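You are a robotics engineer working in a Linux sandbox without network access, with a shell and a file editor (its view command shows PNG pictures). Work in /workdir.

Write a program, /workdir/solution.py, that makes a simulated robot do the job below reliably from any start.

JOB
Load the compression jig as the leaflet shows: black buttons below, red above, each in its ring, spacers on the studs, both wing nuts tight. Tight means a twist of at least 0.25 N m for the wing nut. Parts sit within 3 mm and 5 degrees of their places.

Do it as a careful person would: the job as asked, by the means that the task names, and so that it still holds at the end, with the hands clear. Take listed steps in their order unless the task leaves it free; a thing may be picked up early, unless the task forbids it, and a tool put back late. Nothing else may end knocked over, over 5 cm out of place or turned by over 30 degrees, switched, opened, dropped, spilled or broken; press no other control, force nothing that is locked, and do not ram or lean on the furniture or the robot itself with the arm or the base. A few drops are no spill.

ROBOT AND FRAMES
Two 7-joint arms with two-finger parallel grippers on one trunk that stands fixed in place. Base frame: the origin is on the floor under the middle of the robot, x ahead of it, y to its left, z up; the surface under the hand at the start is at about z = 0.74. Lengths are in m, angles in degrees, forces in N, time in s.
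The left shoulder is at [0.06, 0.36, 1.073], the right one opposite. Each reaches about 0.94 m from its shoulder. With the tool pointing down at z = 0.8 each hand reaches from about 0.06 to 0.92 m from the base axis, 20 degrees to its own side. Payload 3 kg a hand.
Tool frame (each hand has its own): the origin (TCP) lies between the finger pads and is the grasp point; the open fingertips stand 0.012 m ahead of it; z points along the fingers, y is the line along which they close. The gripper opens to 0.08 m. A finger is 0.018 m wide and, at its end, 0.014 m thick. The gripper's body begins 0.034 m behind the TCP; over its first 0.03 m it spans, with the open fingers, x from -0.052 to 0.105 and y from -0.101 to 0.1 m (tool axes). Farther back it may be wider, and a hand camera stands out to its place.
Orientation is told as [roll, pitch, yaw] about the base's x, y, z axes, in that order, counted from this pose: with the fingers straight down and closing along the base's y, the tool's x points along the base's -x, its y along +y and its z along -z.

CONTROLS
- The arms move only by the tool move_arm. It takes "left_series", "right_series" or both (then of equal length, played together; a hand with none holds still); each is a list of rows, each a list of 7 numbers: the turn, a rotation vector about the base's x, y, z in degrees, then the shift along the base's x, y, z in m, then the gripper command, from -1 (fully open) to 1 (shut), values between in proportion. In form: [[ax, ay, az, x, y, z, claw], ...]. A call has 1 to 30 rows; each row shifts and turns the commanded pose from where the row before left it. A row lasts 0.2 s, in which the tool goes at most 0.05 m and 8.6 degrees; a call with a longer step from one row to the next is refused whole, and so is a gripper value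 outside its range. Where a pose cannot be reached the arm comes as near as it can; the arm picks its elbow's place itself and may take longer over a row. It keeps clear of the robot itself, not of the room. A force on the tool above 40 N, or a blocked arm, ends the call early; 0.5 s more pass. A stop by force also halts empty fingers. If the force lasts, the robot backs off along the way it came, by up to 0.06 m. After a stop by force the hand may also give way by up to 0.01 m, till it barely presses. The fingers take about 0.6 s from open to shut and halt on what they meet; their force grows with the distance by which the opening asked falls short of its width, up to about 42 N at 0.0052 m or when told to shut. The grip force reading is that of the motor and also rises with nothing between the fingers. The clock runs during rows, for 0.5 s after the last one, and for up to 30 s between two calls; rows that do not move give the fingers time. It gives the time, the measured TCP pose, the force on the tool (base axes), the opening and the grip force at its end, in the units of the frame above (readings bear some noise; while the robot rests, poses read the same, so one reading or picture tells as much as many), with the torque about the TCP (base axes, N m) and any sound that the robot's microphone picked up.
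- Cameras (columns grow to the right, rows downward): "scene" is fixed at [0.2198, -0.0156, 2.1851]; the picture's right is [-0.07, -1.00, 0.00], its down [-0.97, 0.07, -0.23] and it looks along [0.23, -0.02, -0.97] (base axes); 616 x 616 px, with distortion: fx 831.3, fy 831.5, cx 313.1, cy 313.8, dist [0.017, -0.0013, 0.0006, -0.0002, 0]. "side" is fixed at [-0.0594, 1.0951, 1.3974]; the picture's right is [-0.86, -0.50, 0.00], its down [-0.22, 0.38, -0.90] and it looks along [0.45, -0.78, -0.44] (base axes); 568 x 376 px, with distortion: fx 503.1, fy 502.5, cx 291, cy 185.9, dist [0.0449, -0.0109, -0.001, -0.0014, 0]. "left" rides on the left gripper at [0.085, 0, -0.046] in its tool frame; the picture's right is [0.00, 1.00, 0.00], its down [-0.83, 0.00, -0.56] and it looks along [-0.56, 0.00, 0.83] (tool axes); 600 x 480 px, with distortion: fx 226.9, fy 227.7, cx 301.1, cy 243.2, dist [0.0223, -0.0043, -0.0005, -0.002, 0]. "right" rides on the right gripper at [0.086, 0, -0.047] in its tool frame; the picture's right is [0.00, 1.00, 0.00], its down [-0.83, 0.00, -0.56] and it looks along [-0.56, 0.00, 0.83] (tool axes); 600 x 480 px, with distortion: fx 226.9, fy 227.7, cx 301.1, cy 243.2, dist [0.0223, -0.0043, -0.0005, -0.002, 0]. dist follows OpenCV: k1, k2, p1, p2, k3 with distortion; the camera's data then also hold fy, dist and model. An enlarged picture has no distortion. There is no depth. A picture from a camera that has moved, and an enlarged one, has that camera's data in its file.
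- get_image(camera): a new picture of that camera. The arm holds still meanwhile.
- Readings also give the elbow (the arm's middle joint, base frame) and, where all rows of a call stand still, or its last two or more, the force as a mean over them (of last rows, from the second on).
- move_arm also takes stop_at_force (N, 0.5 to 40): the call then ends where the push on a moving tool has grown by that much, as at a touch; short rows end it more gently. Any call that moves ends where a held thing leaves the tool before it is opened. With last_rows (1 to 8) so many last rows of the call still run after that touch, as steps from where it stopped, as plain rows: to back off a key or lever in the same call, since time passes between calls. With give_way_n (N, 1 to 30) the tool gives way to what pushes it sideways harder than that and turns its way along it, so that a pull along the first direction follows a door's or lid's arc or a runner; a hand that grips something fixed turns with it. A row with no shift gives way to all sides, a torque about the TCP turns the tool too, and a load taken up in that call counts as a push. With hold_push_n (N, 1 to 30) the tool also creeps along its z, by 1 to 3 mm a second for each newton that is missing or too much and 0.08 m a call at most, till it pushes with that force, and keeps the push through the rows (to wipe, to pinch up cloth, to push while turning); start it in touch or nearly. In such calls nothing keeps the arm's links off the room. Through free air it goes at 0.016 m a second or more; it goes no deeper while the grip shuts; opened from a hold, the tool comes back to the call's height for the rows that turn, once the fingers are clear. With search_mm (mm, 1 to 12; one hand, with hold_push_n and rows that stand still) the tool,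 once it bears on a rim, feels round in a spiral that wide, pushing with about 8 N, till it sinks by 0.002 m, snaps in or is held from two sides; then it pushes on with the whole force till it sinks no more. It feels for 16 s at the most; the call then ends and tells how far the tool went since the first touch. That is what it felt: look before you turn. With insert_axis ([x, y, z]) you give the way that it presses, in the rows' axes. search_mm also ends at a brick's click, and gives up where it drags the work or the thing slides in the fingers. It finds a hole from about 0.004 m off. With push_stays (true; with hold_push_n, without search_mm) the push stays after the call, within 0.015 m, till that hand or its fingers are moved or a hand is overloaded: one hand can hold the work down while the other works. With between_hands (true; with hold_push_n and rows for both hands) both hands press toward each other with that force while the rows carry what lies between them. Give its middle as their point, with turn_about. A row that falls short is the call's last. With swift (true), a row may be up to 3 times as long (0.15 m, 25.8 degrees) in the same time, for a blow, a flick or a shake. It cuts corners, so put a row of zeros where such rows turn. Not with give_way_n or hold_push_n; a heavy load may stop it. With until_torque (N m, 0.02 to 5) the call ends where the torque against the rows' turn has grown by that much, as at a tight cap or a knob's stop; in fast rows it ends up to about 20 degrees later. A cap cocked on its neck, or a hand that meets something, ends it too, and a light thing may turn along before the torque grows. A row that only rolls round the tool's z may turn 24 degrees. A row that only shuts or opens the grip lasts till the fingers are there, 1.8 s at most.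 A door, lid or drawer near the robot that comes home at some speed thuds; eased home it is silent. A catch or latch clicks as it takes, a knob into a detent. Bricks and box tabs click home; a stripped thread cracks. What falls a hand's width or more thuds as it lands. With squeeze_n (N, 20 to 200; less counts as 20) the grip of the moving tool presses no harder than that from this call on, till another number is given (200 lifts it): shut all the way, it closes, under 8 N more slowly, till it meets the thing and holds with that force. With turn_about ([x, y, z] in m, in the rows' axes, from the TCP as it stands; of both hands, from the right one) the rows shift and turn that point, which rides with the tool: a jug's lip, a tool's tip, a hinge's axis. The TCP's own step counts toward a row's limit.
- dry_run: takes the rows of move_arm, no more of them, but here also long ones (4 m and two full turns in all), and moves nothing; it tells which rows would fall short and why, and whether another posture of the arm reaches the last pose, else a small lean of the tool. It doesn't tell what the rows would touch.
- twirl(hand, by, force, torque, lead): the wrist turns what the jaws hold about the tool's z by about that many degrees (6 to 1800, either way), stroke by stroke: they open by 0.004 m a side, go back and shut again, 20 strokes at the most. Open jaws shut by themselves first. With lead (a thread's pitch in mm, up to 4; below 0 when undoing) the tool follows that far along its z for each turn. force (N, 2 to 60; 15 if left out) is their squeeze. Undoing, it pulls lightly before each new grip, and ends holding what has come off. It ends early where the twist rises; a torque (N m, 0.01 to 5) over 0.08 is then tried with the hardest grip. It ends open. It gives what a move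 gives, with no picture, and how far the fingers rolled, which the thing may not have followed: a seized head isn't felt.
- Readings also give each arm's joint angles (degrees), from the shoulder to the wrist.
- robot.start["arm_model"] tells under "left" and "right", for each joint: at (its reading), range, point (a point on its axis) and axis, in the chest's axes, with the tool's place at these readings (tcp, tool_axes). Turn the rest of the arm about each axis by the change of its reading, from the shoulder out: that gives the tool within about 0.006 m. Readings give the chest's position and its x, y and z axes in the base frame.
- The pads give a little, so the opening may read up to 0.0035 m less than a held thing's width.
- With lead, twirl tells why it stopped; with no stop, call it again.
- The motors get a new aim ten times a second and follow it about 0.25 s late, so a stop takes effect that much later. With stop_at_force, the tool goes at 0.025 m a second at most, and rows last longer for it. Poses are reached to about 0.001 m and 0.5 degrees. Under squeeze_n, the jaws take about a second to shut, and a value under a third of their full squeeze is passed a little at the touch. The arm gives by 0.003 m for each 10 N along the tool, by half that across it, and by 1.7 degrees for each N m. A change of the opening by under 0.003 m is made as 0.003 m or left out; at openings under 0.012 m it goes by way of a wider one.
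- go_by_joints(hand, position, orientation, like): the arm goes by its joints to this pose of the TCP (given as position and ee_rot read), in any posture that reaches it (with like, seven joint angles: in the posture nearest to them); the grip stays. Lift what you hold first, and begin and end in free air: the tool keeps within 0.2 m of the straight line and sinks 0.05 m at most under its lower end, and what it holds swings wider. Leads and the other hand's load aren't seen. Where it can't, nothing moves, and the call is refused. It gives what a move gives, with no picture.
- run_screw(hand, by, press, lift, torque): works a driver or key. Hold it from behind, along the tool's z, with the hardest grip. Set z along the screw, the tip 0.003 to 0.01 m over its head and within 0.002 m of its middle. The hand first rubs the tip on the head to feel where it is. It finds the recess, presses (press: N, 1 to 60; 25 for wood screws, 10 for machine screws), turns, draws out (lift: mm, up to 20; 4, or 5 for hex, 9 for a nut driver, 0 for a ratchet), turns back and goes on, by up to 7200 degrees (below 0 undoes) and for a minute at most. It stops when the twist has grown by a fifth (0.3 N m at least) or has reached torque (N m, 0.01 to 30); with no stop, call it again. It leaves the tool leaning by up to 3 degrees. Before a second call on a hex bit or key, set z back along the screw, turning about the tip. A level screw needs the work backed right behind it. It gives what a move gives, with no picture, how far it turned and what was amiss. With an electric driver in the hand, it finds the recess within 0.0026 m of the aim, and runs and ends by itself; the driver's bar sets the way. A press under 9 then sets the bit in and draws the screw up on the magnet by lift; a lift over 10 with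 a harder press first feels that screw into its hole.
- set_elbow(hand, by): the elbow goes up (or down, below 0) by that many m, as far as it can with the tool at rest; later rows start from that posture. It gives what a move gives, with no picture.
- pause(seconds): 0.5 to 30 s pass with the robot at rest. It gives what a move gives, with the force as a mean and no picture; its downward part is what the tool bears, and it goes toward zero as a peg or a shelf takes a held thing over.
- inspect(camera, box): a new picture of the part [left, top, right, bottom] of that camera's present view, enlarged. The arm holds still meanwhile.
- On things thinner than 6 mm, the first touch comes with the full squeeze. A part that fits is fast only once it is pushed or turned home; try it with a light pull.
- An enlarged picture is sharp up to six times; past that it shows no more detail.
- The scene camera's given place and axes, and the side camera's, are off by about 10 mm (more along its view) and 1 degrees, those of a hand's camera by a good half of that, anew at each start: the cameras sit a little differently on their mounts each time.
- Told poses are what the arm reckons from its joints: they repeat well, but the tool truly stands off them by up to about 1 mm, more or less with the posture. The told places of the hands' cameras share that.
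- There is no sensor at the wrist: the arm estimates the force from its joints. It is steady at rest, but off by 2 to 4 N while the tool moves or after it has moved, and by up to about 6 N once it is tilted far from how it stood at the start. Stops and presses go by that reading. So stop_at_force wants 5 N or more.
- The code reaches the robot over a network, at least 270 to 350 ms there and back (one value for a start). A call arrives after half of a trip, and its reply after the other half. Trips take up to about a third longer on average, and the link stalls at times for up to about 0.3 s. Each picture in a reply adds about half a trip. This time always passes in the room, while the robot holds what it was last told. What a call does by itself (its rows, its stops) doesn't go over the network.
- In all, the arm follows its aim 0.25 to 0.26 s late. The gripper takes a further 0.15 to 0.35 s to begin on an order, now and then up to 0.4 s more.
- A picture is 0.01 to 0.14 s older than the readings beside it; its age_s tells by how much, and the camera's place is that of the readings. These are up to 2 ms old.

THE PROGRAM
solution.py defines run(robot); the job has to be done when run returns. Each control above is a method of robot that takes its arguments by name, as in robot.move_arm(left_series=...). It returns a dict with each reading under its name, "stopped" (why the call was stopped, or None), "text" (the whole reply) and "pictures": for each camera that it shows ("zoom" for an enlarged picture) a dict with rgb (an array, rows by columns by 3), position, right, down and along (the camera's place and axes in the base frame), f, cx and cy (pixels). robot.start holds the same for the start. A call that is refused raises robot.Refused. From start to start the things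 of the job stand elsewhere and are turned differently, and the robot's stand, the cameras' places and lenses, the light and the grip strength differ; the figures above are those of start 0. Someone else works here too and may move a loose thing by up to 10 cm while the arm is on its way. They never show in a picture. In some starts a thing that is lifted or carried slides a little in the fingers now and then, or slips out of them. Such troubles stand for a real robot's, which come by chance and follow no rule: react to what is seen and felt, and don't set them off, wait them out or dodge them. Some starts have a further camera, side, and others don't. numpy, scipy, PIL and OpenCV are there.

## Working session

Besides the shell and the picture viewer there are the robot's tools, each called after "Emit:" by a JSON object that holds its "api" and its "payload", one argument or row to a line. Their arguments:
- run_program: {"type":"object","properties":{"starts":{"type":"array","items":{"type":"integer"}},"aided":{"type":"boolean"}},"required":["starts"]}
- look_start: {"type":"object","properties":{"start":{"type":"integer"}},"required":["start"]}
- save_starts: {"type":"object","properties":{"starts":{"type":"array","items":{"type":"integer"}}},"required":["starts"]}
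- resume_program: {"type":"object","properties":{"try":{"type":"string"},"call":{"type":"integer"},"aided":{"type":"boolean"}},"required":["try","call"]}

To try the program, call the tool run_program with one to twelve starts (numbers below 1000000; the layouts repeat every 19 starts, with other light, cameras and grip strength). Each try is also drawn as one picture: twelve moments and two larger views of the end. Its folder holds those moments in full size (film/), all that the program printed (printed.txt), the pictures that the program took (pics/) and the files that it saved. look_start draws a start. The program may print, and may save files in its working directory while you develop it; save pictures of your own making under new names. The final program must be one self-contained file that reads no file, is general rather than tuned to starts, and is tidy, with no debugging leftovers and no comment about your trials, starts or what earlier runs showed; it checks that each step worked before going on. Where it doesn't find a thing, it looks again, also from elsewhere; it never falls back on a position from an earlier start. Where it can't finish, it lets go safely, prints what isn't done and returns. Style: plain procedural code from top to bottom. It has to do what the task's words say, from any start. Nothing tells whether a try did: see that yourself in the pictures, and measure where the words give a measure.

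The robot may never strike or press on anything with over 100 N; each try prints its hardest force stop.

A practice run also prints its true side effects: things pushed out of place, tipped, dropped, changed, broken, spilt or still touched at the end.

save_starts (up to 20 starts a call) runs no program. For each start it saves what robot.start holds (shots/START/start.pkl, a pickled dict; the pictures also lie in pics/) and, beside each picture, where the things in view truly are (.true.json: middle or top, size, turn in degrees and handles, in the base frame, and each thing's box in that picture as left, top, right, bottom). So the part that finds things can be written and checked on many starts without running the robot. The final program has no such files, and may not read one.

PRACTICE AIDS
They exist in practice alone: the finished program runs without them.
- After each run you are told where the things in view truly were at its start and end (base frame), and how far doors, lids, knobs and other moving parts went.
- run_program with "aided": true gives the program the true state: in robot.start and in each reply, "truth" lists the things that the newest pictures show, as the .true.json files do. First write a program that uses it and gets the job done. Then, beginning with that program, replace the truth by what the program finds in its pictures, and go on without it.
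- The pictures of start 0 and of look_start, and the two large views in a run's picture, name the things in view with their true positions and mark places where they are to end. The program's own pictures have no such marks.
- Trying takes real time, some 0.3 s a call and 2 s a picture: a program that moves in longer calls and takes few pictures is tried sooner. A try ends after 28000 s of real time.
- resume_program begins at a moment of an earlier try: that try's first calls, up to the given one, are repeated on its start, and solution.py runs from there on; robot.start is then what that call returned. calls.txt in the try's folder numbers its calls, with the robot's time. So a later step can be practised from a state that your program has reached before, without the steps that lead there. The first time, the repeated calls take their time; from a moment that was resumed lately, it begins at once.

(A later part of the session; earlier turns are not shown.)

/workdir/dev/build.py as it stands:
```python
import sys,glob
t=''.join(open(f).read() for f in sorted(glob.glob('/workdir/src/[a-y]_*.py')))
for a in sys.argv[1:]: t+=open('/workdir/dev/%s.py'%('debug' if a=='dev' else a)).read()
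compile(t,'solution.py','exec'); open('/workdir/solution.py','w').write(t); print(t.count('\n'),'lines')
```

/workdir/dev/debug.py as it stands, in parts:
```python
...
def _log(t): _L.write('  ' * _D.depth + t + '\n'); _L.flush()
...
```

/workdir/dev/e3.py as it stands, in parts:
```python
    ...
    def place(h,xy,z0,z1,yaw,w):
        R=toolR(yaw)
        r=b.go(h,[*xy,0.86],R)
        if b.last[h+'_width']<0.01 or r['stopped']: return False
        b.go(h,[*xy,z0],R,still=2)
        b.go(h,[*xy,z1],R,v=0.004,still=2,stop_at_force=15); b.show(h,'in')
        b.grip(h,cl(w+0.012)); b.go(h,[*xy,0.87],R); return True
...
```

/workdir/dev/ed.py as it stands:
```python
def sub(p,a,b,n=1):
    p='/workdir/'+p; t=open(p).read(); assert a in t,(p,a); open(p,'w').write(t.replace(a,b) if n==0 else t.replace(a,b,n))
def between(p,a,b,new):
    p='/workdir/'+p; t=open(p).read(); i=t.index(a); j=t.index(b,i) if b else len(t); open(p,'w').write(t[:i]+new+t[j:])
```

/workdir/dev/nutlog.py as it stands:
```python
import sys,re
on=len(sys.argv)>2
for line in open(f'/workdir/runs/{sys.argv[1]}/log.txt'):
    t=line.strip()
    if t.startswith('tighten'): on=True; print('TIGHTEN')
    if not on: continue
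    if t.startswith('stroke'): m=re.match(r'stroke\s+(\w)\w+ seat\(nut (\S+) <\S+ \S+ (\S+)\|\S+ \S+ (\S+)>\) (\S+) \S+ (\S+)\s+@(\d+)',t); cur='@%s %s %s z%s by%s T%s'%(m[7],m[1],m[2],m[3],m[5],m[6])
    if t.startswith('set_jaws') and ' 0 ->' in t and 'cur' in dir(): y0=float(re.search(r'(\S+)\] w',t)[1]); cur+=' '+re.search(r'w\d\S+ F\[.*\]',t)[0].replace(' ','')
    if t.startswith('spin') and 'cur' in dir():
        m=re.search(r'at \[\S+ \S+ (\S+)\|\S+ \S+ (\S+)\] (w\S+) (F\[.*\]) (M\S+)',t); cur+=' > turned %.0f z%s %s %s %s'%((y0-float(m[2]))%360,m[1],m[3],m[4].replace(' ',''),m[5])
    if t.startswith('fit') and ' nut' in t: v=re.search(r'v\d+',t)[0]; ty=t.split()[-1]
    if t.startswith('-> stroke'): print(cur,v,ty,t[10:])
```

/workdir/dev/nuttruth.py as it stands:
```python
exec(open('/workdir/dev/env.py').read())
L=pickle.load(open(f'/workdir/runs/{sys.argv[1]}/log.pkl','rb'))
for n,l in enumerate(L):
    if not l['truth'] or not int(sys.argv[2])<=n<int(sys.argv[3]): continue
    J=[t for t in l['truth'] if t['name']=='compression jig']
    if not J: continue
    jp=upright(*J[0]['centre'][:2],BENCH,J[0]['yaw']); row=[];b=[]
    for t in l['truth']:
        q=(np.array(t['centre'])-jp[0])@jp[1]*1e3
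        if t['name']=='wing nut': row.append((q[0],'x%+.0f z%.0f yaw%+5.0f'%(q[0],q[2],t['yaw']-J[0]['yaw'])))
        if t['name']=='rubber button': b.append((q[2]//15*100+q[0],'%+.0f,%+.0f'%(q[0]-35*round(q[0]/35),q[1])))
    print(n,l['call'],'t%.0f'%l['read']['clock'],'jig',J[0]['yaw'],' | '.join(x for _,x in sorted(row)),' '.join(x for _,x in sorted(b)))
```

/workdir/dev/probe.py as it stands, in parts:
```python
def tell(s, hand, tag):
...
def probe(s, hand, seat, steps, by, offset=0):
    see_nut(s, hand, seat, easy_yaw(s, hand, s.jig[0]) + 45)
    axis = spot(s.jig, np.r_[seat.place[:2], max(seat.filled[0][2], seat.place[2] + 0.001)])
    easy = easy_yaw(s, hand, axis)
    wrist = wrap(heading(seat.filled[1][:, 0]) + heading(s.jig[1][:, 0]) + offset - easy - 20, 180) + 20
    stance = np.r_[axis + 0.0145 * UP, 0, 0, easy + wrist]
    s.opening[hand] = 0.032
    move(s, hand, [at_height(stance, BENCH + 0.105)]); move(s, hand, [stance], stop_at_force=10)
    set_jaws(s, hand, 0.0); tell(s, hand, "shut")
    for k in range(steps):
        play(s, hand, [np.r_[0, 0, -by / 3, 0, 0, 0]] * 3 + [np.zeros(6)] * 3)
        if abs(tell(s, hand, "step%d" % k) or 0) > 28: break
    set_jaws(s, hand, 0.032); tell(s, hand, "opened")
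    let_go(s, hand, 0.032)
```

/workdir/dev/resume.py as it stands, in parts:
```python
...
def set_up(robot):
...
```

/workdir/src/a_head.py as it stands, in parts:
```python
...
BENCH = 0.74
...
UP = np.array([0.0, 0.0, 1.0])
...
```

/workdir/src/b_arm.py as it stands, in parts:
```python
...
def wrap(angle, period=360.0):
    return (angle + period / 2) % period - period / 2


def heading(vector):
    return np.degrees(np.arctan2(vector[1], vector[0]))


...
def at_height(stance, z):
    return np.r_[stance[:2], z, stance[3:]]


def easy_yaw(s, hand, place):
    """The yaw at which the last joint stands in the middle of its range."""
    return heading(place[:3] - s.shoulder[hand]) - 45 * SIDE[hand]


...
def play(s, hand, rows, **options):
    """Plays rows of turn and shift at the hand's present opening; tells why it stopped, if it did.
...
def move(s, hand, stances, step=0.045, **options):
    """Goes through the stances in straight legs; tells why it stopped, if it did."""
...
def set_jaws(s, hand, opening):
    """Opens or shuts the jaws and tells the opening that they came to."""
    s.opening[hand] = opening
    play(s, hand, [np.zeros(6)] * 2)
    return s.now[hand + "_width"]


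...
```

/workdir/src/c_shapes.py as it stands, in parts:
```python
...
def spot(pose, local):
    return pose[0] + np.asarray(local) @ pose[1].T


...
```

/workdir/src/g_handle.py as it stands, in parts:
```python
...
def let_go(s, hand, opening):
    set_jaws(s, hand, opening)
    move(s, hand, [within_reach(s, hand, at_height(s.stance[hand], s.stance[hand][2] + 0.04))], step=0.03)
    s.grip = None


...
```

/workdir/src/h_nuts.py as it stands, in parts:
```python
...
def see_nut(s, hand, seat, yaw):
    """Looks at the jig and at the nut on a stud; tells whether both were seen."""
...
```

```bash
cd /workdir; sed -i "s/'x%+.0f z%.0f yaw%+5.0f'%(q\[0\],q\[2\],/'x%+.0f z%.0f\/%.0f yaw%+5.0f'%(q[0],q[2],t['foot_top_z'][0]*1e3-740,/" dev/nuttruth.py; for r in 016_start1 016_start3 017_start0; do echo $r; grep -B3 -A1 "spin.*7.5" runs/$r/log.txt | cut -c1-220; done; python3 dev/nutlog.py 016_start3 all | cut -c1-130 | head -44
```

```text
016_start1
    search-> STOP2 it sank and bears again, or is held from two  at [711.6 36.9 819.7|-1.3 4.4 -63.7] w16.0 F[-0.1, 1.5, 0.5] M0.08
    move l [711.6 36.9 812.1|-1.9 5.0 -64.2] stop_at_force=8-> STOP2 the force on the tool changed by as much as w off 0.0 -0.0 -7.6|0.7 at [711.6 36.9 819.7|-1.2 4.4 -63.7] w16.0 F[-0.1, 2.0, -0.1] M0.1
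  -> lower_onto_seat True
  spin  left [0.7102, 0.037, 0.806] 142 7.5 until_torque=0.7-> None at [709.3 38.8 819.2|-1.3 4.2 154.4] w16.0 F[-4.1, 7.2, 3.4] M0.11
  set_jaws  left 0.027 -> 0.027 at [709.3 38.8 819.2|-1.3 4.2 154.5] w27.0 F[-1.1, 2.7, 2.2] M0.09
--
    move r [577.5 39.9 831.0|0.0 -0.0 178.0] -> None off -0.4 -0.0 -0.1|0.3 DRIFT -35 [-14.9, 65.3, 65.6, 98.3, -66.6, 64.5, -105.8]
    move r [577.5 39.9 812.5|0.0 -0.0 178.0] stop_at_force=8-> STOP1 the force on the tool changed by as much as w off -0.2 0.9 -7.8|0.1 at [577.7 39.0 820.3|0.1 0.0 177.9] w17.0 F[0.3, -0.4, 0.2] M0.11 DRIFT -35 [-14.4,
  -> lower_onto_seat True
  spin  right [0.5776, 0.0397, 0.8063] 220 7.5 until_torque=0.7-> None at [577.6 39.0 819.5|0.0 0.0 -42.0] w17.0 F[-0.8, -2.7, -0.5] M-0.04
  set_jaws  right 0.027 -> 0.027 at [577.6 38.9 819.5|0.1 0.0 -42.1] w27.0 F[-0.5, 1.7, -1.0] M-0.04
--
    move l [580.0 37.2 845.0|0.0 0.0 -31.5] -> None off 0.1 -0.2 0.4|0.3
    move l [580.0 37.2 814.5|0.0 0.0 -31.5] stop_at_force=10-> None off 0.4 -0.2 -0.2|0.3 at [579.6 37.4 814.7|0.1 -0.3 -31.4] w32.0 F[-1.3, 0.6, 1.7] M0.13
    set_jaws  left 0 -> 0.0163 at [579.8 37.8 814.7|0.0 -0.3 -31.5] w16.3 F[-0.7, 3.1, 3.9] M0.02
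    spin  left [0.58, 0.0372, 0.8] 90 6 until_torque=0.75-> STOP4 the torque grew by the amount asked at [579.3 37.5 814.7|-0.4 -0.1 -49.4] w16.6 F[-1.0, 1.7, 0.8] M0.3
    set_jaws  left 0.032 -> 0.0323 at [579.2 37.4 814.7|0.0 -0.3 -49.8] w32.3 F[1.3, 1.1, -0.1] M0.1
--
    move l [579.5 39.8 845.0|0.0 0.0 -39.2] -> None off 0.2 -0.1 0.0|0.2
    move l [579.5 39.8 814.5|0.0 0.0 -39.2] stop_at_force=10-> None off 0.5 -0.3 0.3|0.2 at [579.0 40.1 814.2|0.0 0.1 -39.4] w31.8 F[-2.2, 2.0, 3.4] M0.09
    set_jaws  left 0 -> 0.0162 at [578.8 39.9 814.3|-0.1 0.1 -39.6] w16.2 F[-3.1, 1.1, 5.4] M0.01
    spin  left [0.5795, 0.0398, 0.8] 90 6 until_torque=0.75-> STOP5 the torque grew by the amount asked at [578.3 40.2 814.3|-0.3 0.1 -59.9] w16.8 F[-1.5, -0.3, 1.3] M0.24
    set_jaws  left 0.032 -> 0.0317 at [578.3 40.2 814.2|-0.4 0.1 -60.5] w31.7 F[0.5, 1.1, 1.9] M0.12
--
    move l [711.5 27.3 845.0|0.0 0.0 45.7] -> None off 0.3 -0.1 -0.5|0.3
    move l [711.5 27.3 814.5|0.0 0.0 45.7] stop_at_force=10-> None off 0.5 -0.4 -0.3|0.3 at [711.0 27.7 814.8|0.2 0.0 45.4] w31.8 F[-1.1, 1.8, 2.3] M0.16
    set_jaws  left 0 -> 0.016 at [711.0 27.9 815.2|0.3 0.0 45.1] w16.0 F[1.9, 0.7, 2.8] M0.0
    spin  left [0.7115, 0.0273, 0.8] 34 4 until_torque=1.2-> None at [711.5 27.5 815.2|0.2 0.2 12.2] w16.8 F[-0.5, 3.2, 3.1] M0.5
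    set_jaws  left 0.032 -> 0.0317 at [711.6 27.3 814.0|0.3 0.3 11.4] w31.7 F[0.4, 0.6, 2.2] M0.08
--
    move l [581.0 42.3 845.0|0.0 0.0 -47.2] -> None off -0.1 0.3 0.0|0.1
    move l [581.0 42.3 814.5|0.0 0.0 -47.2] stop_at_force=10-> None off 0.3 0.5 -0.1|0.1 at [580.7 41.8 814.6|0.0 -0.1 -47.1] w32.0 F[-1.2, 1.1, 3.3] M0.19
    set_jaws  left 0 -> 0.0162 at [580.6 41.9 814.7|-0.1 -0.1 -47.3] w16.2 F[-1.3, 1.2, 4.2] M0.03
    spin  left [0.581, 0.0423, 0.8] 90 6 until_torque=0.75-> STOP5 the torque grew by the amount asked at [579.4 43.0 814.7|-0.4 0.0 -67.5] w17.3 F[-2.4, 2.4, 1.1] M0.76
    set_jaws  left 0.032 -> 0.0322 at [579.3 43.1 814.6|-0.5 0.0 -67.6] w32.2 F[-0.9, 2.1, 0.6] M0.19
--
    move l [713.3 20.8 845.0|0.0 0.0 18.0] -> None off -0.5 0.3 -0.4|0.5
    move l [713.3 20.8 814.5|0.0 0.0 18.0] stop_at_force=10-> None off -0.3 -0.3 -0.4|0.2 at [713.6 21.1 814.9|-0.1 0.0 17.8] w31.5 F[-1.8, 1.8, -0.2] M0.1
    set_jaws  left 0 -> 0.0162 at [713.4 22.1 815.3|0.0 0.0 17.5] w16.2 F[-4.0, 3.7, 4.0] M-0.02
    spin  left [0.7133, 0.0208, 0.8] 34 4 until_torque=1.2-> None at [712.6 19.3 815.1|-0.5 0.2 -14.8] w17.3 F[-7.5, 1.1, 10.9] M1.0
    set_jaws  left 0.032 -> 0.0317 at [712.2 19.1 815.3|-0.5 0.1 -14.6] w31.7 F[-0.9, 1.4, 0.0] M0.14
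016_start3
    move r [439.6 -20.9 831.0|0.0 -0.0 -169.5] -> None off 0.2 0.1 -0.4|0.2 DRIFT -37 [-22.0, 38.8, 60.5, 131.4, -55.4, 41.6, -111.2]
    move r [439.6 -20.9 812.5|0.0 -0.0 -169.5] stop_at_force=8-> STOP1 the force on the tool changed by as much as w off 0.7 -0.0 -7.3|0.2 at [438.9 -20.9 819.8|0.0 0.2 -169.6] w17.2 F[1.0, 0.1, 0.7] M0.28 DRIFT -38 [-20
  -> lower_onto_seat True
  spin  right [0.4395, -0.0209, 0.8058] 220 7.5 until_torque=0.7-> None at [439.6 -20.8 819.0|-0.1 0.0 -29.4] w17.2 F[-0.2, 0.5, 0.0] M0.01
  set_jaws  right 0.027 -> 0.0272 at [439.6 -20.8 819.0|0.0 0.0 -29.3] w27.2 F[0.3, 0.3, 0.2] M0.05
--
    move r [440.2 -20.0 845.0|0.0 0.0 156.7] -> None off 0.3 -0.1 -0.3|0.2
    move r [440.2 -20.0 818.2|0.0 0.0 156.7] stop_at_force=10-> None off 0.3 -0.1 0.3|0.2 at [439.9 -19.9 817.9|0.2 -0.1 156.6] w32.1 F[1.4, -0.1, 1.3] M0.12
    set_jaws  right 0 -> 0.0161 at [439.8 -20.5 818.0|0.2 -0.1 156.6] w16.1 F[0.7, -2.4, 1.5] M0.1
    spin  right [0.4402, -0.02, 0.8037] 180 20 until_torque=0.7-> None at [438.9 -20.1 817.5|-0.3 0.1 -23.2] w16.1 F[-6.8, -2.1, 3.3] M0.09
    set_jaws  right 0.032 -> 0.0321 at [438.9 -20.1 817.5|-0.3 0.0 -23.2] w32.1 F[0.5, -0.1, 1.1] M0.07
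--
    move r [439.9 -18.8 845.0|0.0 0.0 173.1] -> None off 0.1 -0.5 -0.1|0.2
    move r [439.9 -18.8 815.1|0.0 0.0 173.1] stop_at_force=10-> None off 0.1 -0.0 0.5|0.2 at [439.8 -18.8 814.6|0.2 -0.1 173.1] w32.1 F[0.6, 0.6, 0.6] M0.32
    set_jaws  right 0 -> 0.0166 at [439.7 -20.1 814.2|0.3 -0.1 173.0] w16.6 F[0.1, -2.2, 0.7] M0.26
    spin  right [0.4399, -0.0188, 0.8006] 180 20 until_torque=0.7-> None at [438.3 -18.9 813.8|-0.4 0.2 -7.0] w16.1 F[-6.3, -7.5, 4.5] M0.25
    set_jaws  right 0.032 -> 0.0321 at [438.3 -19.0 813.8|-0.4 0.1 -7.0] w32.1 F[0.7, 0.9, 0.8] M0.24
--
    move r [569.8 3.5 830.8|-0.0 0.4 175.2] -> None off -0.2 0.1 -0.5|0.2
    move r [569.8 3.5 812.3|-0.0 0.4 175.2] stop_at_force=8-> STOP1 the force on the tool changed by as much as w off -0.8 -0.2 -7.0|0.3 at [570.6 3.7 819.3|0.0 0.3 174.9] w17.0 F[1.3, 1.2, 1.0] M0.26
  -> lower_onto_seat True
  spin  right [0.5702, 0.0043, 0.8055] 220 7.5 until_torque=0.7-> None at [570.9 3.6 818.5|-0.1 0.1 -44.7] w17.0 F[-0.1, -3.4, -0.2] M0.32
  set_jaws  right 0.027 -> 0.0271 at [571.0 4.8 818.4|-0.1 0.1 -44.7] w27.1 F[0.5, 0.2, -0.7] M0.19
--
    move l [435.7 -19.0 845.0|0.0 0.0 -123.8] -> None off 0.1 -0.1 0.5|0.2
    move l [435.7 -19.0 814.5|0.0 0.0 -123.8] stop_at_force=10-> None off -0.2 -0.2 0.0|0.3 at [435.9 -18.8 814.5|0.1 0.1 -123.5] w32.3 F[-0.3, -0.5, 1.6] M0.02
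    set_jaws  left 0 -> 0.0164 at [435.7 -18.6 814.7|0.2 0.2 -123.8] w16.4 F[-5.1, 3.9, 12.8] M-0.12
    spin  left [0.4357, -0.019, 0.8] 90 6 until_torque=0.75-> STOP6 the torque grew by the amount asked at [436.0 -17.5 814.8|0.0 0.3 -145.3] w17.0 F[-4.3, 7.8, 12.4] M0.11
    set_jaws  left 0.032 -> 0.032 at [435.8 -18.6 814.8|0.0 0.3 -145.3] w32.0 F[-0.6, -1.0, 0.0] M-0.21
--
    move l [565.7 1.5 845.0|0.0 0.0 5.3] -> None off 0.1 -0.7 0.1|0.3
    move l [565.7 1.5 814.5|0.0 0.0 5.3] stop_at_force=10-> None off 0.6 0.3 -0.6|0.4 at [565.1 1.2 815.1|0.0 0.0 4.9] w32.3 F[0.1, -1.0, 1.6] M-0.02
    set_jaws  left 0 -> 0.0164 at [565.0 1.6 815.3|0.0 0.0 4.8] w16.4 F[-1.3, 0.3, 3.8] M-0.1
    spin  left [0.5657, 0.0015, 0.8] 34 4 until_torque=1.2-> None at [567.3 1.4 814.9|0.2 -0.2 -27.5] w18.8 F[4.5, -1.1, 0.5] M0.86
    set_jaws  left 0.032 -> 0.0323 at [567.5 1.4 814.9|0.3 -0.3 -27.6] w32.3 F[0.1, -0.4, 1.6] M-0.01
--
    move r [567.6 -7.3 845.0|0.0 0.0 164.3] -> None off 0.1 -0.2 -0.6|0.1
    move r [567.6 -7.3 814.5|0.0 0.0 164.3] stop_at_force=10-> None off -0.2 -0.3 0.1|0.1 at [567.8 -7.0 814.4|-0.1 -0.1 164.2] w31.6 F[0.7, -0.1, 0.4] M0.39
    set_jaws  right 0 -> 0.0163 at [567.7 -7.3 814.6|-0.1 -0.1 164.0] w16.3 F[-0.8, -1.3, 2.9] M0.31
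    spin  right [0.5676, -0.0073, 0.8] 90 6 until_torque=0.75-> STOP6 the torque grew by the amount asked at [567.5 -7.7 814.6|-0.2 -0.1 135.4] w17.5 F[-1.2, 0.7, 0.1] M0.63
    set_jaws  right 0.032 -> 0.0324 at [567.8 -7.8 814.7|-0.2 -0.1 134.8] w32.4 F[-1.1, 0.3, 0.5] M0.1
--
    move r [567.5 -7.5 845.0|0.0 0.0 157.1] -> None off 0.3 -0.7 -0.3|0.3
    move r [567.5 -7.5 814.5|0.0 0.0 157.1] stop_at_force=10-> None off -0.1 -0.1 -0.1|0.4 at [567.6 -7.4 814.6|-0.1 -0.1 156.7] w32.4 F[0.7, -0.1, 0.2] M0.22
    set_jaws  right 0 -> 0.0164 at [567.6 -7.6 814.8|-0.1 0.0 156.6] w16.4 F[-0.8, -1.2, 2.8] M0.07
    spin  right [0.5675, -0.0075, 0.8] 34 4 until_torque=1.2-> STOP9 the torque grew by the amount asked at [567.5 -7.9 814.9|-0.2 0.1 130.7] w17.5 F[-1.6, -2.6, 2.0] M0.59
    set_jaws  right 0.032 -> 0.0324 at [567.6 -7.8 815.1|-0.2 0.0 130.0] w32.4 F[0.6, -1.2, -0.2] M0.11
--
    move r [567.0 -11.1 845.0|0.0 0.0 147.2] -> None off 0.1 0.1 0.1|0.2
    move r [567.0 -11.1 814.5|0.0 0.0 147.2] stop_at_force=10-> None off -0.3 0.3 0.2|0.2 at [567.3 -11.4 814.3|0.0 0.1 147.0] w31.9 F[-0.3, 0.3, 1.1] M0.18
    set_jaws  right 0 -> 0.0165 at [567.3 -11.3 814.4|-0.1 0.1 146.8] w16.5 F[1.0, 1.7, 1.0] M0.07
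    spin  right [0.567, -0.0111, 0.8] 34 4 until_torque=1.2-> STOP8 the torque grew by the amount asked at [567.1 -11.9 814.5|-0.2 0.1 122.7] w17.5 F[0.7, -1.0, 0.9] M0.79
    set_jaws  right 0.032 -> 0.0324 at [567.0 -11.9 814.5|-0.2 0.1 121.8] w32.4 F[1.3, 0.0, -0.4] M0.2
--
    move r [566.6 -14.9 845.0|0.0 0.0 129.4] -> None off -0.3 0.3 0.2|0.4
    move r [566.6 -14.9 814.5|0.0 0.0 129.4] stop_at_force=10-> None off -0.5 0.5 -0.1|0.2 at [567.1 -15.4 814.6|-0.1 -0.2 129.5] w31.8 F[-0.8, 0.1, 1.0] M0.29
    set_jaws  right 0 -> 0.0165 at [567.0 -15.3 814.8|-0.1 -0.1 129.3] w16.5 F[-0.2, 0.7, 1.2] M0.18
    spin  right [0.5666, -0.0149, 0.8] 34 4 until_torque=1.2-> None at [566.6 -16.5 815.0|-0.1 0.2 97.5] w18.1 F[-2.0, -4.0, 2.0] M1.28
    set_jaws  right 0.032 -> 0.0317 at [566.6 -16.6 815.0|-0.1 0.2 97.5] w31.7 F[-0.1, 0.2, 0.4] M0.03
017_start0
    move r [568.7 67.7 830.3|0.1 -0.3 -170.3] -> None off 0.5 0.5 -0.2|0.3
    move r [568.7 67.7 811.8|0.1 -0.3 -170.3] stop_at_force=8-> STOP1 the force on the tool changed by as much as w off 0.5 0.1 -8.4|0.3 at [568.2 67.6 820.2|0.1 0.0 -170.4] w16.0 F[-0.4, 0.4, 2.0] M0.11
  -> lower_onto_seat True
  spin  right [0.5688, 0.0672, 0.8069] 220 7.5 until_torque=0.7-> None at [568.6 67.5 819.2|0.3 -0.1 -30.4] w16.0 F[-0.4, 2.9, -0.5] M0.1
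  set_jaws  right 0.027 -> 0.027 at [569.4 66.6 818.9|0.2 -0.1 -30.2] w27.0 F[0.0, -1.2, -0.2] M0.09
@352 r -66 z65.8 by180 T0.7 w16.1F[-1.3,-1.5,-0.3] > turned 180 z819.4 w16.1 F[-5.1,0.3,0.4] M0.17 v117 -23.0 (172 0.111 False)
@360 r -66 z65.1 by180 T0.7 w16.4F[-0.3,-1.7,0.5] > turned 180 z819.0 w16.1 F[-5.4,-1.5,1.9] M0.34 v118 165.0 (172 -0.122 False)
@368 r -66 z64.8 by180 T0.7 w16.5F[-0.9,-1.8,-0.5] > turned 180 z818.2 w16.1 F[-8.4,-3.7,2.5] M0.05 v119 -7.0 (173 0.15 False)
@376 r -66 z63.7 by180 T0.7 w16.1F[0.7,-2.4,1.5] > turned 180 z817.5 w16.1 F[-6.8,-2.1,3.3] M0.09 v120 179.0 (172 -0.113 False)
@384 r -66 z63.1 by180 T0.7 w16.4F[-0.8,-2.0,1.1] > turned 180 z816.9 w16.1 F[-0.7,0.6,-0.3] M0.19 v122 6.0 (171 0.64 False)
@394 r -66 z60.6 by180 T0.7 w16.6F[0.1,-2.2,0.7] > turned 180 z813.8 w16.1 F[-6.3,-7.5,4.5] M0.25 v123 -164.0 (172 -0.0505 False)
@402 r -66 z61.6 by180 T0.7 w16.4F[0.8,-1.3,2.4] > turned 180 z815.6 w16.1 F[-3.5,-2.5,2.4] M0.26 v124 23.0 (172 0.00309 False)
@410 r -66 z61.0 by180 T0.7 w16.5F[0.7,1.0,0.8] > turned 180 z815.2 w16.1 F[-1.4,0.7,1.2] M0.36 v125 -149.0 (172 0.109 False)
@418 r -66 z60.4 by180 T0.7 w16.5F[-0.1,1.0,0.4] > turned 180 z814.7 w16.1 F[-2.5,0.0,1.0] M0.15 v126 39.0 (172 0.178 False)
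@442 r 66 z64.2 by180 T0.7 w16.5F[0.0,0.5,0.9] > turned 180 z818.5 w16.1 F[0.4,-0.7,1.6] M0.3 v132 143.0 (173 0.00607 False)
@450 r 66 z63.4 by180 T0.7 w16.5F[1.0,0.5,-0.3] > turned 180 z817.6 w16.1 F[0.8,-0.5,-0.8] M0.26 v133 -29.0 (173 0.0139 False)
@458 r 66 z62.8 by180 T0.7 w16.5F[1.2,0.8,1.0] > turned 180 z816.7 w16.1 F[4.1,0.7,-0.9] M0.39 v134 159.0 (172 0.0806 False)
@466 r 66 z62.2 by180 T0.7 w16.5F[1.6,1.8,0.3] > turned 180 z816.2 w16.1 F[3.3,0.1,-1.0] M0.13 v135 -14.0 (173 0.257 False)
@474 r 66 z61.3 by180 T0.7 w16.5F[2.0,2.1,0.7] > turned 181 z814.8 w16.1 F[3.7,-0.1,0.0] M0.06 v136 173.0 (174 0.0293 False)
@482 r 66 z60.7 by180 T0.7 w16.4F[-0.2,0.1,0.9] > turned 180 z815.2 w16.1 F[3.9,-1.8,0.0] M0.34 v137 -1.0 (173 0.0421 False)
TIGHTEN
@493 l -66 z59.3 by90 T0.75 w16.4F[-1.8,1.8,1.7] > turned 90 z814.3 w16.1 F[-5.2,7.4,3.2] M-0.18 v139 -44.0 (82 0.0628 False)
@503 l 66 z61.4 by90 T0.75 w16.4F[-0.2,1.2,2.3] > turned 90 z815.2 w16.1 F[2.5,5.5,1.0] M-0.12 v141 -83.0 (82.6 0.423 False)
@513 l -66 z58.8 by90 T0.75 w16.4F[0.1,-0.8,1.3] > turned 90 z814.5 w16.1 F[-2.2,1.3,2.3] M-0.07 v143 -128.0 (90 0.0456 False)
@523 l 66 z61.1 by90 T0.75 w16.4F[2.1,-1.1,0.3] > turned 90 z815.5 w16.1 F[2.1,4.6,1.8] M-0.05 v145 -165.0 (82.5 -0.362 False)
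@533 l -66 z57.9 by90 T0.75 w16.1F[-0.6,0.8,1.6] > turned 90 z813.9 w16.1 F[1.0,0.6,1.2] M-0.08 v147 144.0 (83.4 -0.0814 False)
@543 l 66 z60.5 by90 T0.75 w16.5F[0.5,0.9,1.6] > turned 90 z814.8 w16.1 F[3.2,6.2,1.2] M-0.01 v149 112.0 (83 0.32 False)
@553 l -66 z58.5 by90 T0.75 w16.4F[0.6,0.0,2.5] > turned 90 z814.1 w16.1 F[-0.3,2.2,1.6] M0.08 v151 61.0 (89.8 0.149 False)
@563 l 66 z60.1 by90 T0.75 w16.3F[1.9,-1.2,0.2] > turned 90 z814.4 w16.1 F[4.9,2.8,1.2] M0.08 v153 29.0 (81.8 0.0335 False)
@573 l -66 z57.7 by90 T0.75 w16.1F[0.7,-0.4,1.9] > turned 90 z814.3 w16.1 F[-0.2,2.5,1.1] M-0.06 v155 -25.0 (81.9 0.146 False)
@583 l 66 z60.0 by90 T0.75 w16.5F[-1.0,0.5,1.8] > turned 90 z813.8 w16.1 F[-1.1,2.8,1.3] M-0.13 v157 -54.0 (82.4 0.203 False)
@593 l -66 z57.4 by90 T0.75 w16.4F[2.0,1.7,1.1] > turned 90 z814.4 w16.1 F[0.2,2.1,2.2] M-0.05 v159 -108.0 (89.6 0.153 False)
@603 l 66 z59.3 by90 T0.75 w16.1F[2.4,0.0,2.6] > turned 90 z814.0 w16.1 F[-0.8,2.8,3.2] M0.03 v161 -138.0 (83.2 0.141 False)
@613 l -66 z57.3 by90 T0.75 w16.1F[0.8,-1.1,1.5] > turned 90 z814.4 w16.1 F[-2.9,1.6,2.5] M0.08 v163 167.0 (83.2 0.0828 False)
@623 l 66 z59.0 by90 T0.75 w16.5F[-0.3,0.2,1.2] > turned 90 z814.6 w16.1 F[2.2,1.6,1.9] M-0.03 v165 139.0 (83.3 0.0545 False)
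@633 l -66 z56.8 by90 T0.75 w16.3F[0.6,2.0,2.1] > turned 89 z814.2 w16.9 F[-0.6,2.3,3.1] M0.17 v167 95.0 (68.2 0.129 False)
@643 l 66 z59.4 by90 T0.75 w16.2F[1.5,1.8,1.8] > turned 89 z814.8 w17.0 F[3.3,1.0,0.6] M0.2 v169 69.0 (68.8 0.0316 False)
@653 l -66 z57.2 by90 T0.75 w16.5F[1.6,0.4,1.6] > turned 24 z814.4 w16.9 F[1.2,-0.4,1.4] M0.05 v171 90.0 (5.16 0.321 True)
@661 l -66 z57.4 by34 T1.2 w16.5F[-1.8,1.1,5.9] > turned 32 z814.6 w17.6 F[-1.7,2.3,1.8] M0.57 v172 79.0 (10.7 -0.0189 False)
@671 l 66 z59.2 by90 T0.75 w16.3F[2.3,-0.5,1.8] > turned 43 z814.8 w17.0 F[2.1,-0.4,1.1] M0.08 v174 48.0 (22.6 -0.272 True)
@679 l 66 z58.4 by34 T1.2 w16.5F[-0.1,-1.2,1.9] > turned 33 z814.8 w17.6 F[2.3,-2.4,1.2] M0.48 v175 38.0 (19.6 -1.02 False)
@689 l -66 z56.7 by90 T0.75 w16.5F[-0.4,0.7,3.1] > turned 21 z814.7 w17.3 F[-2.4,1.6,7.2] M0.31 v177 82.0 (-0.665 0.434 True)
@697 l -66 z58.4 by34 T1.2 w16.5F[-2.6,1.0,4.1] > turned 32 z814.6 w17.7 F[-6.3,6.6,10.9] M0.76 v178 72.0 (9.8 0.258 False)
@707 l 66 z58.7 by90 T0.75 w16.5F[-0.3,1.2,3.6] > turned 24 z814.7 w16.8 F[-0.3,0.6,1.8] M0.04 v180 33.0 (5.92 0.14 True)
@715 l 66 z58.4 by34 T1.2 w16.5F[1.7,-1.3,0.4] > turned 32 z814.9 w17.9 F[1.4,-2.7,3.5] M0.85 v181 23.0 (9.88 -0.228 False)
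@725 l -66 z56.6 by90 T0.75 w16.4F[-5.1,3.9,12.8] > turned 22 z814.8 w17.0 F[-4.3,7.8,12.4] M0.11 v183 70.0 (0.0617 0.694 True)
@733 l -66 z58.1 by34 T1.2 w16.5F[-0.6,0.2,1.1] > turned 27 z815.2 w17.9 F[0.5,-0.6,1.1] M0.81 v184 66.0 (3.57 0.622 True)
@743 l 66 z58.6 by90 T0.75 w16.4F[-0.6,1.8,2.5] > turned 23 z814.7 w17.3 F[0.7,0.5,1.5] M0.42 v186 20.0 (2.13 -0.419 True)
@751 l 66 z59.6 by34 T1.2 w16.4F[-1.3,0.3,3.8] > turned 32 z814.9 w18.8 F[4.5,-1.1,0.5] M0.86 v187 12.0 (7.88 0.0811 False)
```

```bash
cd /workdir; python3 dev/nuttruth.py 016_start3 116 190 | awk 'NR%2==1 || NR<12' | cut -c1-130
```

```text
116 352 t622 jig 11.0 x-67 z76/66 yaw +141 | x+131 z10/0 yaw  -11 +0,+1 +1,-1 +1,+0 +0,+1 +1,-0 +1,+0
117 360 t640 jig 11.0 x-67 z76/65 yaw  -34 | x+131 z10/0 yaw  -11 +0,+1 +1,-1 +1,+0 +0,+1 +1,-0 +1,+0
118 368 t658 jig 11.0 x-67 z75/65 yaw +154 | x+131 z10/0 yaw  -11 +0,+1 +1,-1 +1,+0 +0,+1 +1,-0 +1,+0
119 376 t675 jig 11.0 x-67 z74/64 yaw  -18 | x+131 z10/0 yaw  -11 +0,+1 +1,-1 +1,+0 +0,+1 +1,-0 +1,+0
120 384 t692 jig 10.0 x-67 z74/63 yaw +169 | x+134 z10/0 yaw  -10 +0,-0 +1,-1 +1,+1 +0,-0 +1,-0 +1,+1
121 392 t710 jig 10.0 x-67 z73/63 yaw   -4 | x+134 z10/0 yaw  -10 +0,-0 +1,-1 +1,+1 +0,-0 +1,-0 +1,+1
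122 394 t714 jig 10.0 x-67 z73/63 yaw   -4 | x+134 z10/0 yaw  -10 +0,-0 +1,-1 +1,+1 +0,-0 +1,-0 +1,+1
123 402 t733 jig 10.0 x-67 z73/62 yaw -174 | x+134 z10/0 yaw  -10 +1,+1 +1,-0 -0,+1 +1,+1 +0,+1 +1,+2
124 410 t751 jig 10.0 x-67 z72/62 yaw  +13 | x+134 z10/0 yaw  -10 +0,-0 +1,-1 -0,+0 +0,-0 +0,+0 +1,+1
125 418 t768 jig 10.0 x-67 z72/61 yaw -159 | x+134 z10/0 yaw  -10 +0,-0 -0,-1 -0,+0 +0,-0 +0,+0 +1,-0
126 426 t785 jig 10.0 x-67 z71/60 yaw  +29 | x+134 z10/0 yaw  -10 +1,+1 +0,+0 -0,+1 +1,+1 +0,+1 +1,+1
128 432 t798 jig 10.0 x-67 z71/60 yaw  +29 | x+134 z11/0 yaw  -10 +1,+1 +0,+0 -0,+1 +1,+1 +0,+1 +1,+1
130 435 t804 jig 10.0 x-67 z71/60 yaw  +29 | x+66 z112/101 yaw +164 +1,+1 +0,+0 -0,+1 +1,+1 +0,+1 +1,+1
132 450 t841 jig 10.0 x-67 z71/60 yaw  +28 | x+67 z75/64 yaw +133 +1,+1 +0,+0 -0,+1 +1,+1 +0,+0 +1,+1
134 466 t875 jig 10.0 x-67 z71/60 yaw  +28 | x+67 z74/63 yaw +149 +1,+1 +0,+0 -0,+1 +1,+1 +0,+0 +1,+1
136 482 t910 jig 10.0 x-67 z71/60 yaw  +28 | x+67 z72/62 yaw +163 +1,+1 +0,+0 -0,+1 +1,+1 +0,+0 +1,+1
138 493 t938 jig 9.0 x-68 z71/60 yaw  +29 | x+67 z72/61 yaw  -10 +0,-1 -0,-1 -0,+1 +0,-1 +0,+0 +1,+0
140 503 t956 jig 9.0 x-68 z71/60 yaw  -53 | x+67 z72/61 yaw  -10 +0,-1 -0,-1 -0,+1 +0,-1 +0,+0 +1,+0
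142 513 t974 jig 9.0 x-67 z71/60 yaw  -53 | x+67 z72/61 yaw  -92 +0,-1 -0,-1 -0,+1 +0,-1 +0,+0 +1,+0
144 523 t992 jig 9.0 x-68 z70/60 yaw -137 | x+67 z72/61 yaw  -92 +0,-1 -0,-1 -0,+1 +0,-1 +0,+0 +1,+0
146 533 t1015 jig 9.0 x-67 z70/60 yaw -137 | x+67 z71/61 yaw -174 +1,-1 +1,-1 +1,+0 +0,-1 +1,-0 +1,+0
148 543 t1033 jig 10.0 x-67 z70/60 yaw +134 | x+67 z71/61 yaw -175 +0,-0 +1,-1 +1,-0 +0,-0 +1,-0 +1,-0
150 553 t1050 jig 9.0 x-67 z70/60 yaw +135 | x+67 z71/60 yaw +103 +1,-1 +1,-1 +1,+0 +1,-1 +1,-0 +1,+0
152 563 t1068 jig 9.0 x-67 z70/59 yaw  +52 | x+67 z71/60 yaw +103 +0,-1 +1,-1 +1,+0 +0,-1 +1,-0 +1,+0
154 573 t1091 jig 10.0 x-67 z70/59 yaw  +51 | x+67 z71/60 yaw  +19 +0,-0 +1,-1 +1,-0 +0,-0 +0,+0 +1,-0
156 583 t1109 jig 10.0 x-67 z69/59 yaw  -35 | x+67 z71/60 yaw  +19 +0,-0 +1,-1 -0,+0 +0,-0 +0,+0 +1,-0
158 593 t1127 jig 10.0 x-67 z69/59 yaw  -35 | x+67 z70/60 yaw  -64 +0,-0 +1,-1 -0,+0 +0,-0 +0,+0 +1,-0
160 603 t1145 jig 10.0 x-67 z69/59 yaw -118 | x+67 z70/60 yaw  -64 +0,-0 +1,-1 -0,+0 +0,-0 +0,+0 +1,-0
162 613 t1167 jig 10.0 x-67 z69/59 yaw -118 | x+67 z70/60 yaw -148 +2,+1 +1,-0 +1,+1 +1,+1 +1,+1 +1,+1
164 623 t1190 jig 9.0 x-67 z69/58 yaw +158 | x+67 z70/60 yaw -147 +1,+0 +1,-0 +1,+1 +1,+0 +1,+1 +1,+1
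166 633 t1208 jig 9.0 x-67 z69/58 yaw +158 | x+67 z70/59 yaw +130 +1,+0 +1,-0 +1,+1 +1,+0 +1,+1 +1,+1
168 643 t1226 jig 10.0 x-67 z69/58 yaw  +85 | x+67 z70/59 yaw +129 +1,+1 +1,-0 +1,+1 +1,+1 +1,+1 +1,+1
170 653 t1249 jig 9.0 x-67 z69/58 yaw  +87 | x+67 z70/59 yaw  +60 +1,+0 +1,-0 +1,+1 +1,+0 +0,+0 +1,+1
172 669 t1276 jig 9.0 x-67 z69/58 yaw  +70 | x+68 z70/59 yaw  +62 +2,+0 +1,-0 +1,+1 +2,+0 +1,-0 +1,+1
174 679 t1300 jig 10.0 x-67 z69/58 yaw  +73 | x+67 z70/59 yaw  +38 +0,-0 +1,-1 +1,-0 +0,-0 +1,-0 +1,-0
176 689 t1316 jig 10.0 x-67 z69/58 yaw  +73 | x+67 z70/59 yaw  +28 +0,-0 +1,-1 +1,-0 +0,-0 +1,-0 +1,-0
178 705 t1344 jig 9.0 x-67 z69/58 yaw  +63 | x+67 z70/59 yaw  +30 +1,+0 +1,-0 +1,+0 +1,+0 +0,+0 +1,+1
180 715 t1361 jig 9.0 x-67 z69/58 yaw  +63 | x+67 z69/59 yaw  +24 +1,+0 +1,-0 +1,+0 +1,+0 +0,+0 +1,+1
182 725 t1379 jig 9.0 x-67 z69/58 yaw  +63 | x+67 z69/59 yaw  +14 +1,+0 +1,-0 +1,+0 +1,+0 +0,+0 +1,+1
184 741 t1410 jig 8.0 x-68 z69/58 yaw  +58 | x+67 z69/59 yaw  +14 +1,+1 +1,-0 +0,+1 +1,+1 +0,+1 +0,+1
186 751 t1427 jig 8.0 x-68 z69/58 yaw  +58 | x+67 z69/59 yaw  +12 +1,+1 +1,-0 +0,+1 +1,+1 +0,+0 +0,+1
188 761 t1443 jig 8.0 x-68 z69/58 yaw  +58 | x+67 z69/59 yaw   +4 +1,+1 +1,-0 +0,+1 +1,+1 +0,+0 +0,+1
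```

```bash
cd /workdir; python3 dev/nuttruth.py 017_start0 19 34 | cut -c1-100; ls runs/012_start0 runs/011_start0; tail -45 runs/012_start0/printed.txt | cut -c1-200
```

```text
19 40 t94 jig -90.0 x-66 z112/102 yaw  -59 | x+205 z10/0 yaw  +40 +17,+137 -0,-125 -16,+85 -1,-92 -1
20 47 t114 jig -90.0 x-67 z76/66 yaw  +81 | x+205 z10/0 yaw  +40 +17,+137 -0,-125 -16,+85 -1,-92 -16
21 55 t132 jig -90.0 x-67 z76/65 yaw +267 | x+205 z10/0 yaw  +40 +17,+137 -0,-125 -16,+85 -1,-92 -16
22 63 t151 jig -91.0 x-67 z75/65 yaw  +94 | x+207 z10/0 yaw  +41 +15,+135 +2,-127 -17,+84 +1,-91 -17
23 71 t170 jig -91.0 x-67 z74/64 yaw  -80 | x+206 z10/0 yaw  +41 +14,+135 +1,-127 +17,+84 -0,-91 +17
24 79 t189 jig -92.0 x-67 z74/63 yaw +107 | x+207 z10/0 yaw  +42 +11,+133 +3,-128 +15,+84 +1,-89 +16
25 87 t207 jig -92.0 x-67 z73/63 yaw  -67 | x+207 z10/0 yaw  +42 +11,+132 +3,-129 +15,+83 +1,-90 +16
26 95 t225 jig -92.0 x-67 z73/62 yaw +120 | x+207 z10/0 yaw  +42 +11,+132 +3,-129 +15,+83 +1,-90 +16
27 103 t243 jig -92.0 x-67 z72/62 yaw  -53 | x+206 z10/0 yaw  +42 +10,+132 +2,-129 +14,+83 +0,-90 +1
28 111 t262 jig -92.0 x-67 z71/61 yaw +133 | x+206 z10/0 yaw  +42 +10,+132 +2,-129 +14,+83 +0,-90 +1
29 119 t276 jig -93.0 x-67 z71/60 yaw  -40 | x+207 z10/0 yaw  +43 +8,+131 +5,-130 +13,+83 +2,-88 +14
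30 127 t294 jig -93.0 x-67 z70/60 yaw +148 | x+207 z10/0 yaw  +43 +8,+130 +5,-131 +13,+82 +2,-89 +14
31 135 t312 jig -93.0 x-67 z70/59 yaw  -29 | x+207 z10/0 yaw  +43 +8,+130 +5,-131 +13,+82 +2,-89 +14
32 143 t330 jig -111.0 x-67 z70/59 yaw  -60 | x+216 z10/0 yaw  +61 -0,+123 +16,+101 +5,-115 +16,-21 
33 145 t334 jig -111.0 x-67 z70/59 yaw  -60 | x+216 z10/0 yaw  +61 -0,+123 +16,+101 +5,-115 +16,-21 
runs/011_start0:
calls.txt
film
film.png
log.pkl
pics
printed.txt
solution.py

runs/012_start0:
calls.txt
film
film.png
pics
printed.txt
solution.py
3 B 1 tq 1.2 from 144.0 turned 45 of 180.0 Mz 0.2 [-8.4, -1.5, 9.2] 0.0163 stopped in row 8 (ri None
      jig [0.577, -0.022, 0.776] -160.0 rel [(-120.0, 0.809), (-70.0, 0.809)] [(0.794, 0)]
      jig [0.577, -0.023, 0.776] -160.0 rel [(-120.0, 0.809), (-70.0, 0.809)] [(0.794, 0)]
      jig [0.577, -0.023, 0.776] -160.0 rel [(-120.0, 0.809), (-70.0, 0.809)] [(0.794, 0)]
      jig [0.577, -0.023, 0.776] -160.0 rel [(-120.0, 0.809), (-70.0, 0.809)] [(0.794, 0)]
4 A 1 tq 1.5 from 80.0 turned 148 of 150.0 Mz 1.16 [2.3, -2.9, 0.1] 0.0175 None None
      jig [0.516, -0.114, 0.776] 90.0 rel [(-69.0, 0.809), (-121.0, 0.809)] [(0.794, 0)]
      jig [0.516, -0.114, 0.776] 90.0 rel [(-69.0, 0.809), (-121.0, 0.809)] [(0.794, 0)]
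      jig [0.516, -0.114, 0.776] 90.0 rel [(-69.0, 0.809), (-121.0, 0.809)] [(0.794, 0)]
      jig [0.516, -0.114, 0.776] 90.0 rel [(-69.0, 0.809), (-121.0, 0.809)] [(0.794, 0)]
5 B 1 tq 1.5 from 149.0 turned 179 of 180.0 Mz 0.7 [-6.7, 3.1, -4.0] 0.0174 None None
      jig [0.472, 0.007, 0.776] -53.0 rel [(-120.0, 0.809), (-67.0, 0.809)] [(0.794, 0)]
      jig [0.473, 0.007, 0.776] -53.0 rel [(-121.0, 0.809), (-68.0, 0.809)] [(0.794, 0)]
      jig [0.473, 0.007, 0.776] -53.0 rel [(-121.0, 0.809), (-68.0, 0.809)] [(0.794, 0)]
      jig [0.473, 0.007, 0.776] -53.0 rel [(-121.0, 0.809), (-68.0, 0.809)] [(0.794, 0)]
6 A -1 tq 0.3 from 6.0 turned 27 of 75.0 Mz -0.05 [-2.9, -0.8, 6.5] 0.016 stopped in row 6 (ri None
      jig [0.472, 0.006, 0.776] -54.0 rel [(-118.0, 0.809), (-67.0, 0.809)] [(0.794, 0)]
      jig [0.472, 0.006, 0.776] -54.0 rel [(-118.0, 0.809), (-66.0, 0.809)] [(0.794, 0)]
      jig [0.472, 0.006, 0.776] -54.0 rel [(-118.0, 0.809), (-66.0, 0.809)] [(0.794, 0)]
      jig [0.472, 0.006, 0.776] -54.0 rel [(-118.0, 0.809), (-66.0, 0.809)] [(0.794, 0)]
7 A -1 tq 0.5 from 8.0 turned 34 of 75.0 Mz -0.16 [-1.3, -1.4, 0.3] 0.0166 stopped in row 6 (ri None
      jig [0.472, 0.006, 0.776] -54.0 rel [(-117.0, 0.809), (-66.0, 0.809)] [(0.794, 0)]
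      jig [0.472, 0.006, 0.776] -54.0 rel [(-117.0, 0.809), (-66.0, 0.809)] [(0.794, 0)]
      jig [0.472, 0.006, 0.776] -54.0 rel [(-117.0, 0.809), (-66.0, 0.809)] [(0.794, 0)]
      jig [0.472, 0.006, 0.776] -54.0 rel [(-117.0, 0.809), (-66.0, 0.809)] [(0.794, 0)]
8 A -1 tq 0.7 from 9.0 turned 36 of 75.0 Mz -0.19 [-4.2, -2.6, 12.8] 0.0168 stopped in row 6 (ri None
      jig [0.472, 0.005, 0.776] -54.0 rel [(-115.0, 0.809), (-66.0, 0.809)] [(0.794, 0)]
      jig [0.472, 0.005, 0.776] -54.0 rel [(-115.0, 0.809), (-66.0, 0.809)] [(0.794, 0)]
      jig [0.472, 0.005, 0.776] -54.0 rel [(-115.0, 0.809), (-66.0, 0.809)] [(0.794, 0)]
      jig [0.472, 0.005, 0.776] -54.0 rel [(-115.0, 0.809), (-66.0, 0.809)] [(0.794, 0)]
9 B -1 tq 0.3 from 60.0 turned 26 of 75.0 Mz 0.02 [-2.7, -1.5, 3.9] 0.0161 stopped in row 5 (ri None
      jig [0.47, 0.004, 0.776] -53.0 rel [(-114.0, 0.809), (-64.0, 0.809)] [(0.794, 0)]
      jig [0.47, 0.005, 0.776] -53.0 rel [(-113.0, 0.809), (-64.0, 0.809)] [(0.794, 0)]
      jig [0.47, 0.005, 0.776] -53.0 rel [(-113.0, 0.809), (-64.0, 0.809)] [(0.794, 0)]
      jig [0.47, 0.005, 0.776] -53.0 rel [(-113.0, 0.809), (-64.0, 0.809)] [(0.794, 0)]
10 B -1 tq 0.5 from 63.0 turned 29 of 75.0 Mz -0.21 [-4.8, -1.4, -0.7] 0.0161 stopped in row 6 (ri None
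      jig [0.469, 0.004, 0.776] -52.0 rel [(-113.0, 0.809), (-63.0, 0.809)] [(0.794, 0)]
      jig [0.468, 0.004, 0.776] -52.0 rel [(-112.0, 0.809), (-62.0, 0.809)] [(0.794, 0)]
      jig [0.468, 0.004, 0.776] -52.0 rel [(-112.0, 0.809), (-62.0, 0.809)] [(0.794, 0)]
      jig [0.468, 0.004, 0.776] -52.0 rel [(-112.0, 0.809), (-62.0, 0.809)] [(0.794, 0)]
11 B -1 tq 0.7 from 66.0 turned 40 of 75.0 Mz -0.02 [-4.4, -5.7, 1.4] 0.0166 stopped in row 6 (ri None
      jig [0.467, 0.004, 0.776] -50.0 rel [(-111.0, 0.809), (-58.0, 0.809)] [(0.794, 0)]
      jig [0.466, 0.004, 0.776] -50.0 rel [(-111.0, 0.809), (-57.0, 0.809)] [(0.794, 0)]
      jig [0.466, 0.004, 0.776] -50.0 rel [(-111.0, 0.809), (-57.0, 0.809)] [(0.794, 0)]
      jig [0.466, 0.004, 0.776] -50.0 rel [(-111.0, 0.809), (-57.0, 0.809)] [(0.794, 0)]
```

```bash
cd /workdir; cat >> dev/probe.py <<'EOF'


def big(s, hand, seat, by):
    see_nut(s, hand, seat, easy_yaw(s, hand, s.jig[0]) + 45)
    axis = spot(s.jig, np.r_[seat.place[:2], max(seat.filled[0][2], seat.place[2] + 0.001)])
    easy, sign = easy_yaw(s, hand, axis), np.sign(by)
    wrist = wrap(heading(seat.filled[1][:, 0]) + heading(s.jig[1][:, 0]) - 22.5 * sign - easy - 45 * sign, 180) + 45 * sign
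    stance = np.r_[axis + 0.0145 * UP, 0, 0, easy + wrist]
    s.opening[hand] = 0.032
    move(s, hand, [at_height(stance, BENCH + 0.105)]); move(s, hand, [stance], stop_at_force=10)
    set_jaws(s, hand, 0.0)
    play(s, hand, [np.r_[0, 0, -by / 10, 0, 0, 0]] * 10 + [np.zeros(6)] * 2); tell(s, hand, "big")
    let_go(s, hand, 0.032)
EOF
cat > dev/exp1.py <<'EOF'


def run(robot):
    s = set_up(robot)
    hand = s.hand
    one, two = s.seats[-2:]
    for k in range(4): big(s, hand, one, -180)
    for k in range(8):
        _log("TELL ---- two")
        if probe(s, hand, two, 4, 22, -22.5): break
    for k in range(4): big(s, hand, two, -180)
    for k in range(4): big(s, hand, one, 180)
    for k in range(7):
        _log("TELL ---- one")
        if probe(s, hand, one, 4, 22, -22.5): break
EOF
python3 - <<'EOF'
import sys; sys.path.insert(0,'/workdir/dev')
from ed import *
sub('dev/probe.py','''        if abs(tell(s, hand, "step%d" % k) or 0) > 28: break
    set_jaws(s, hand, 0.032); tell(s, hand, "opened")
    let_go(s, hand, 0.032)''','''        hard = abs(tell(s, hand, "step%d" % k) or 0) > 28
        if hard: break
    set_jaws(s, hand, 0.032)
    if hard: tell(s, hand, "opened")
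    let_go(s, hand, 0.032)
    return hard''')
sub('dev/probe.py','''; tell(s, hand, "shut")''','')
EOF
python3 dev/build.py resume probe exp1 dev
```

```text
1432 lines
```

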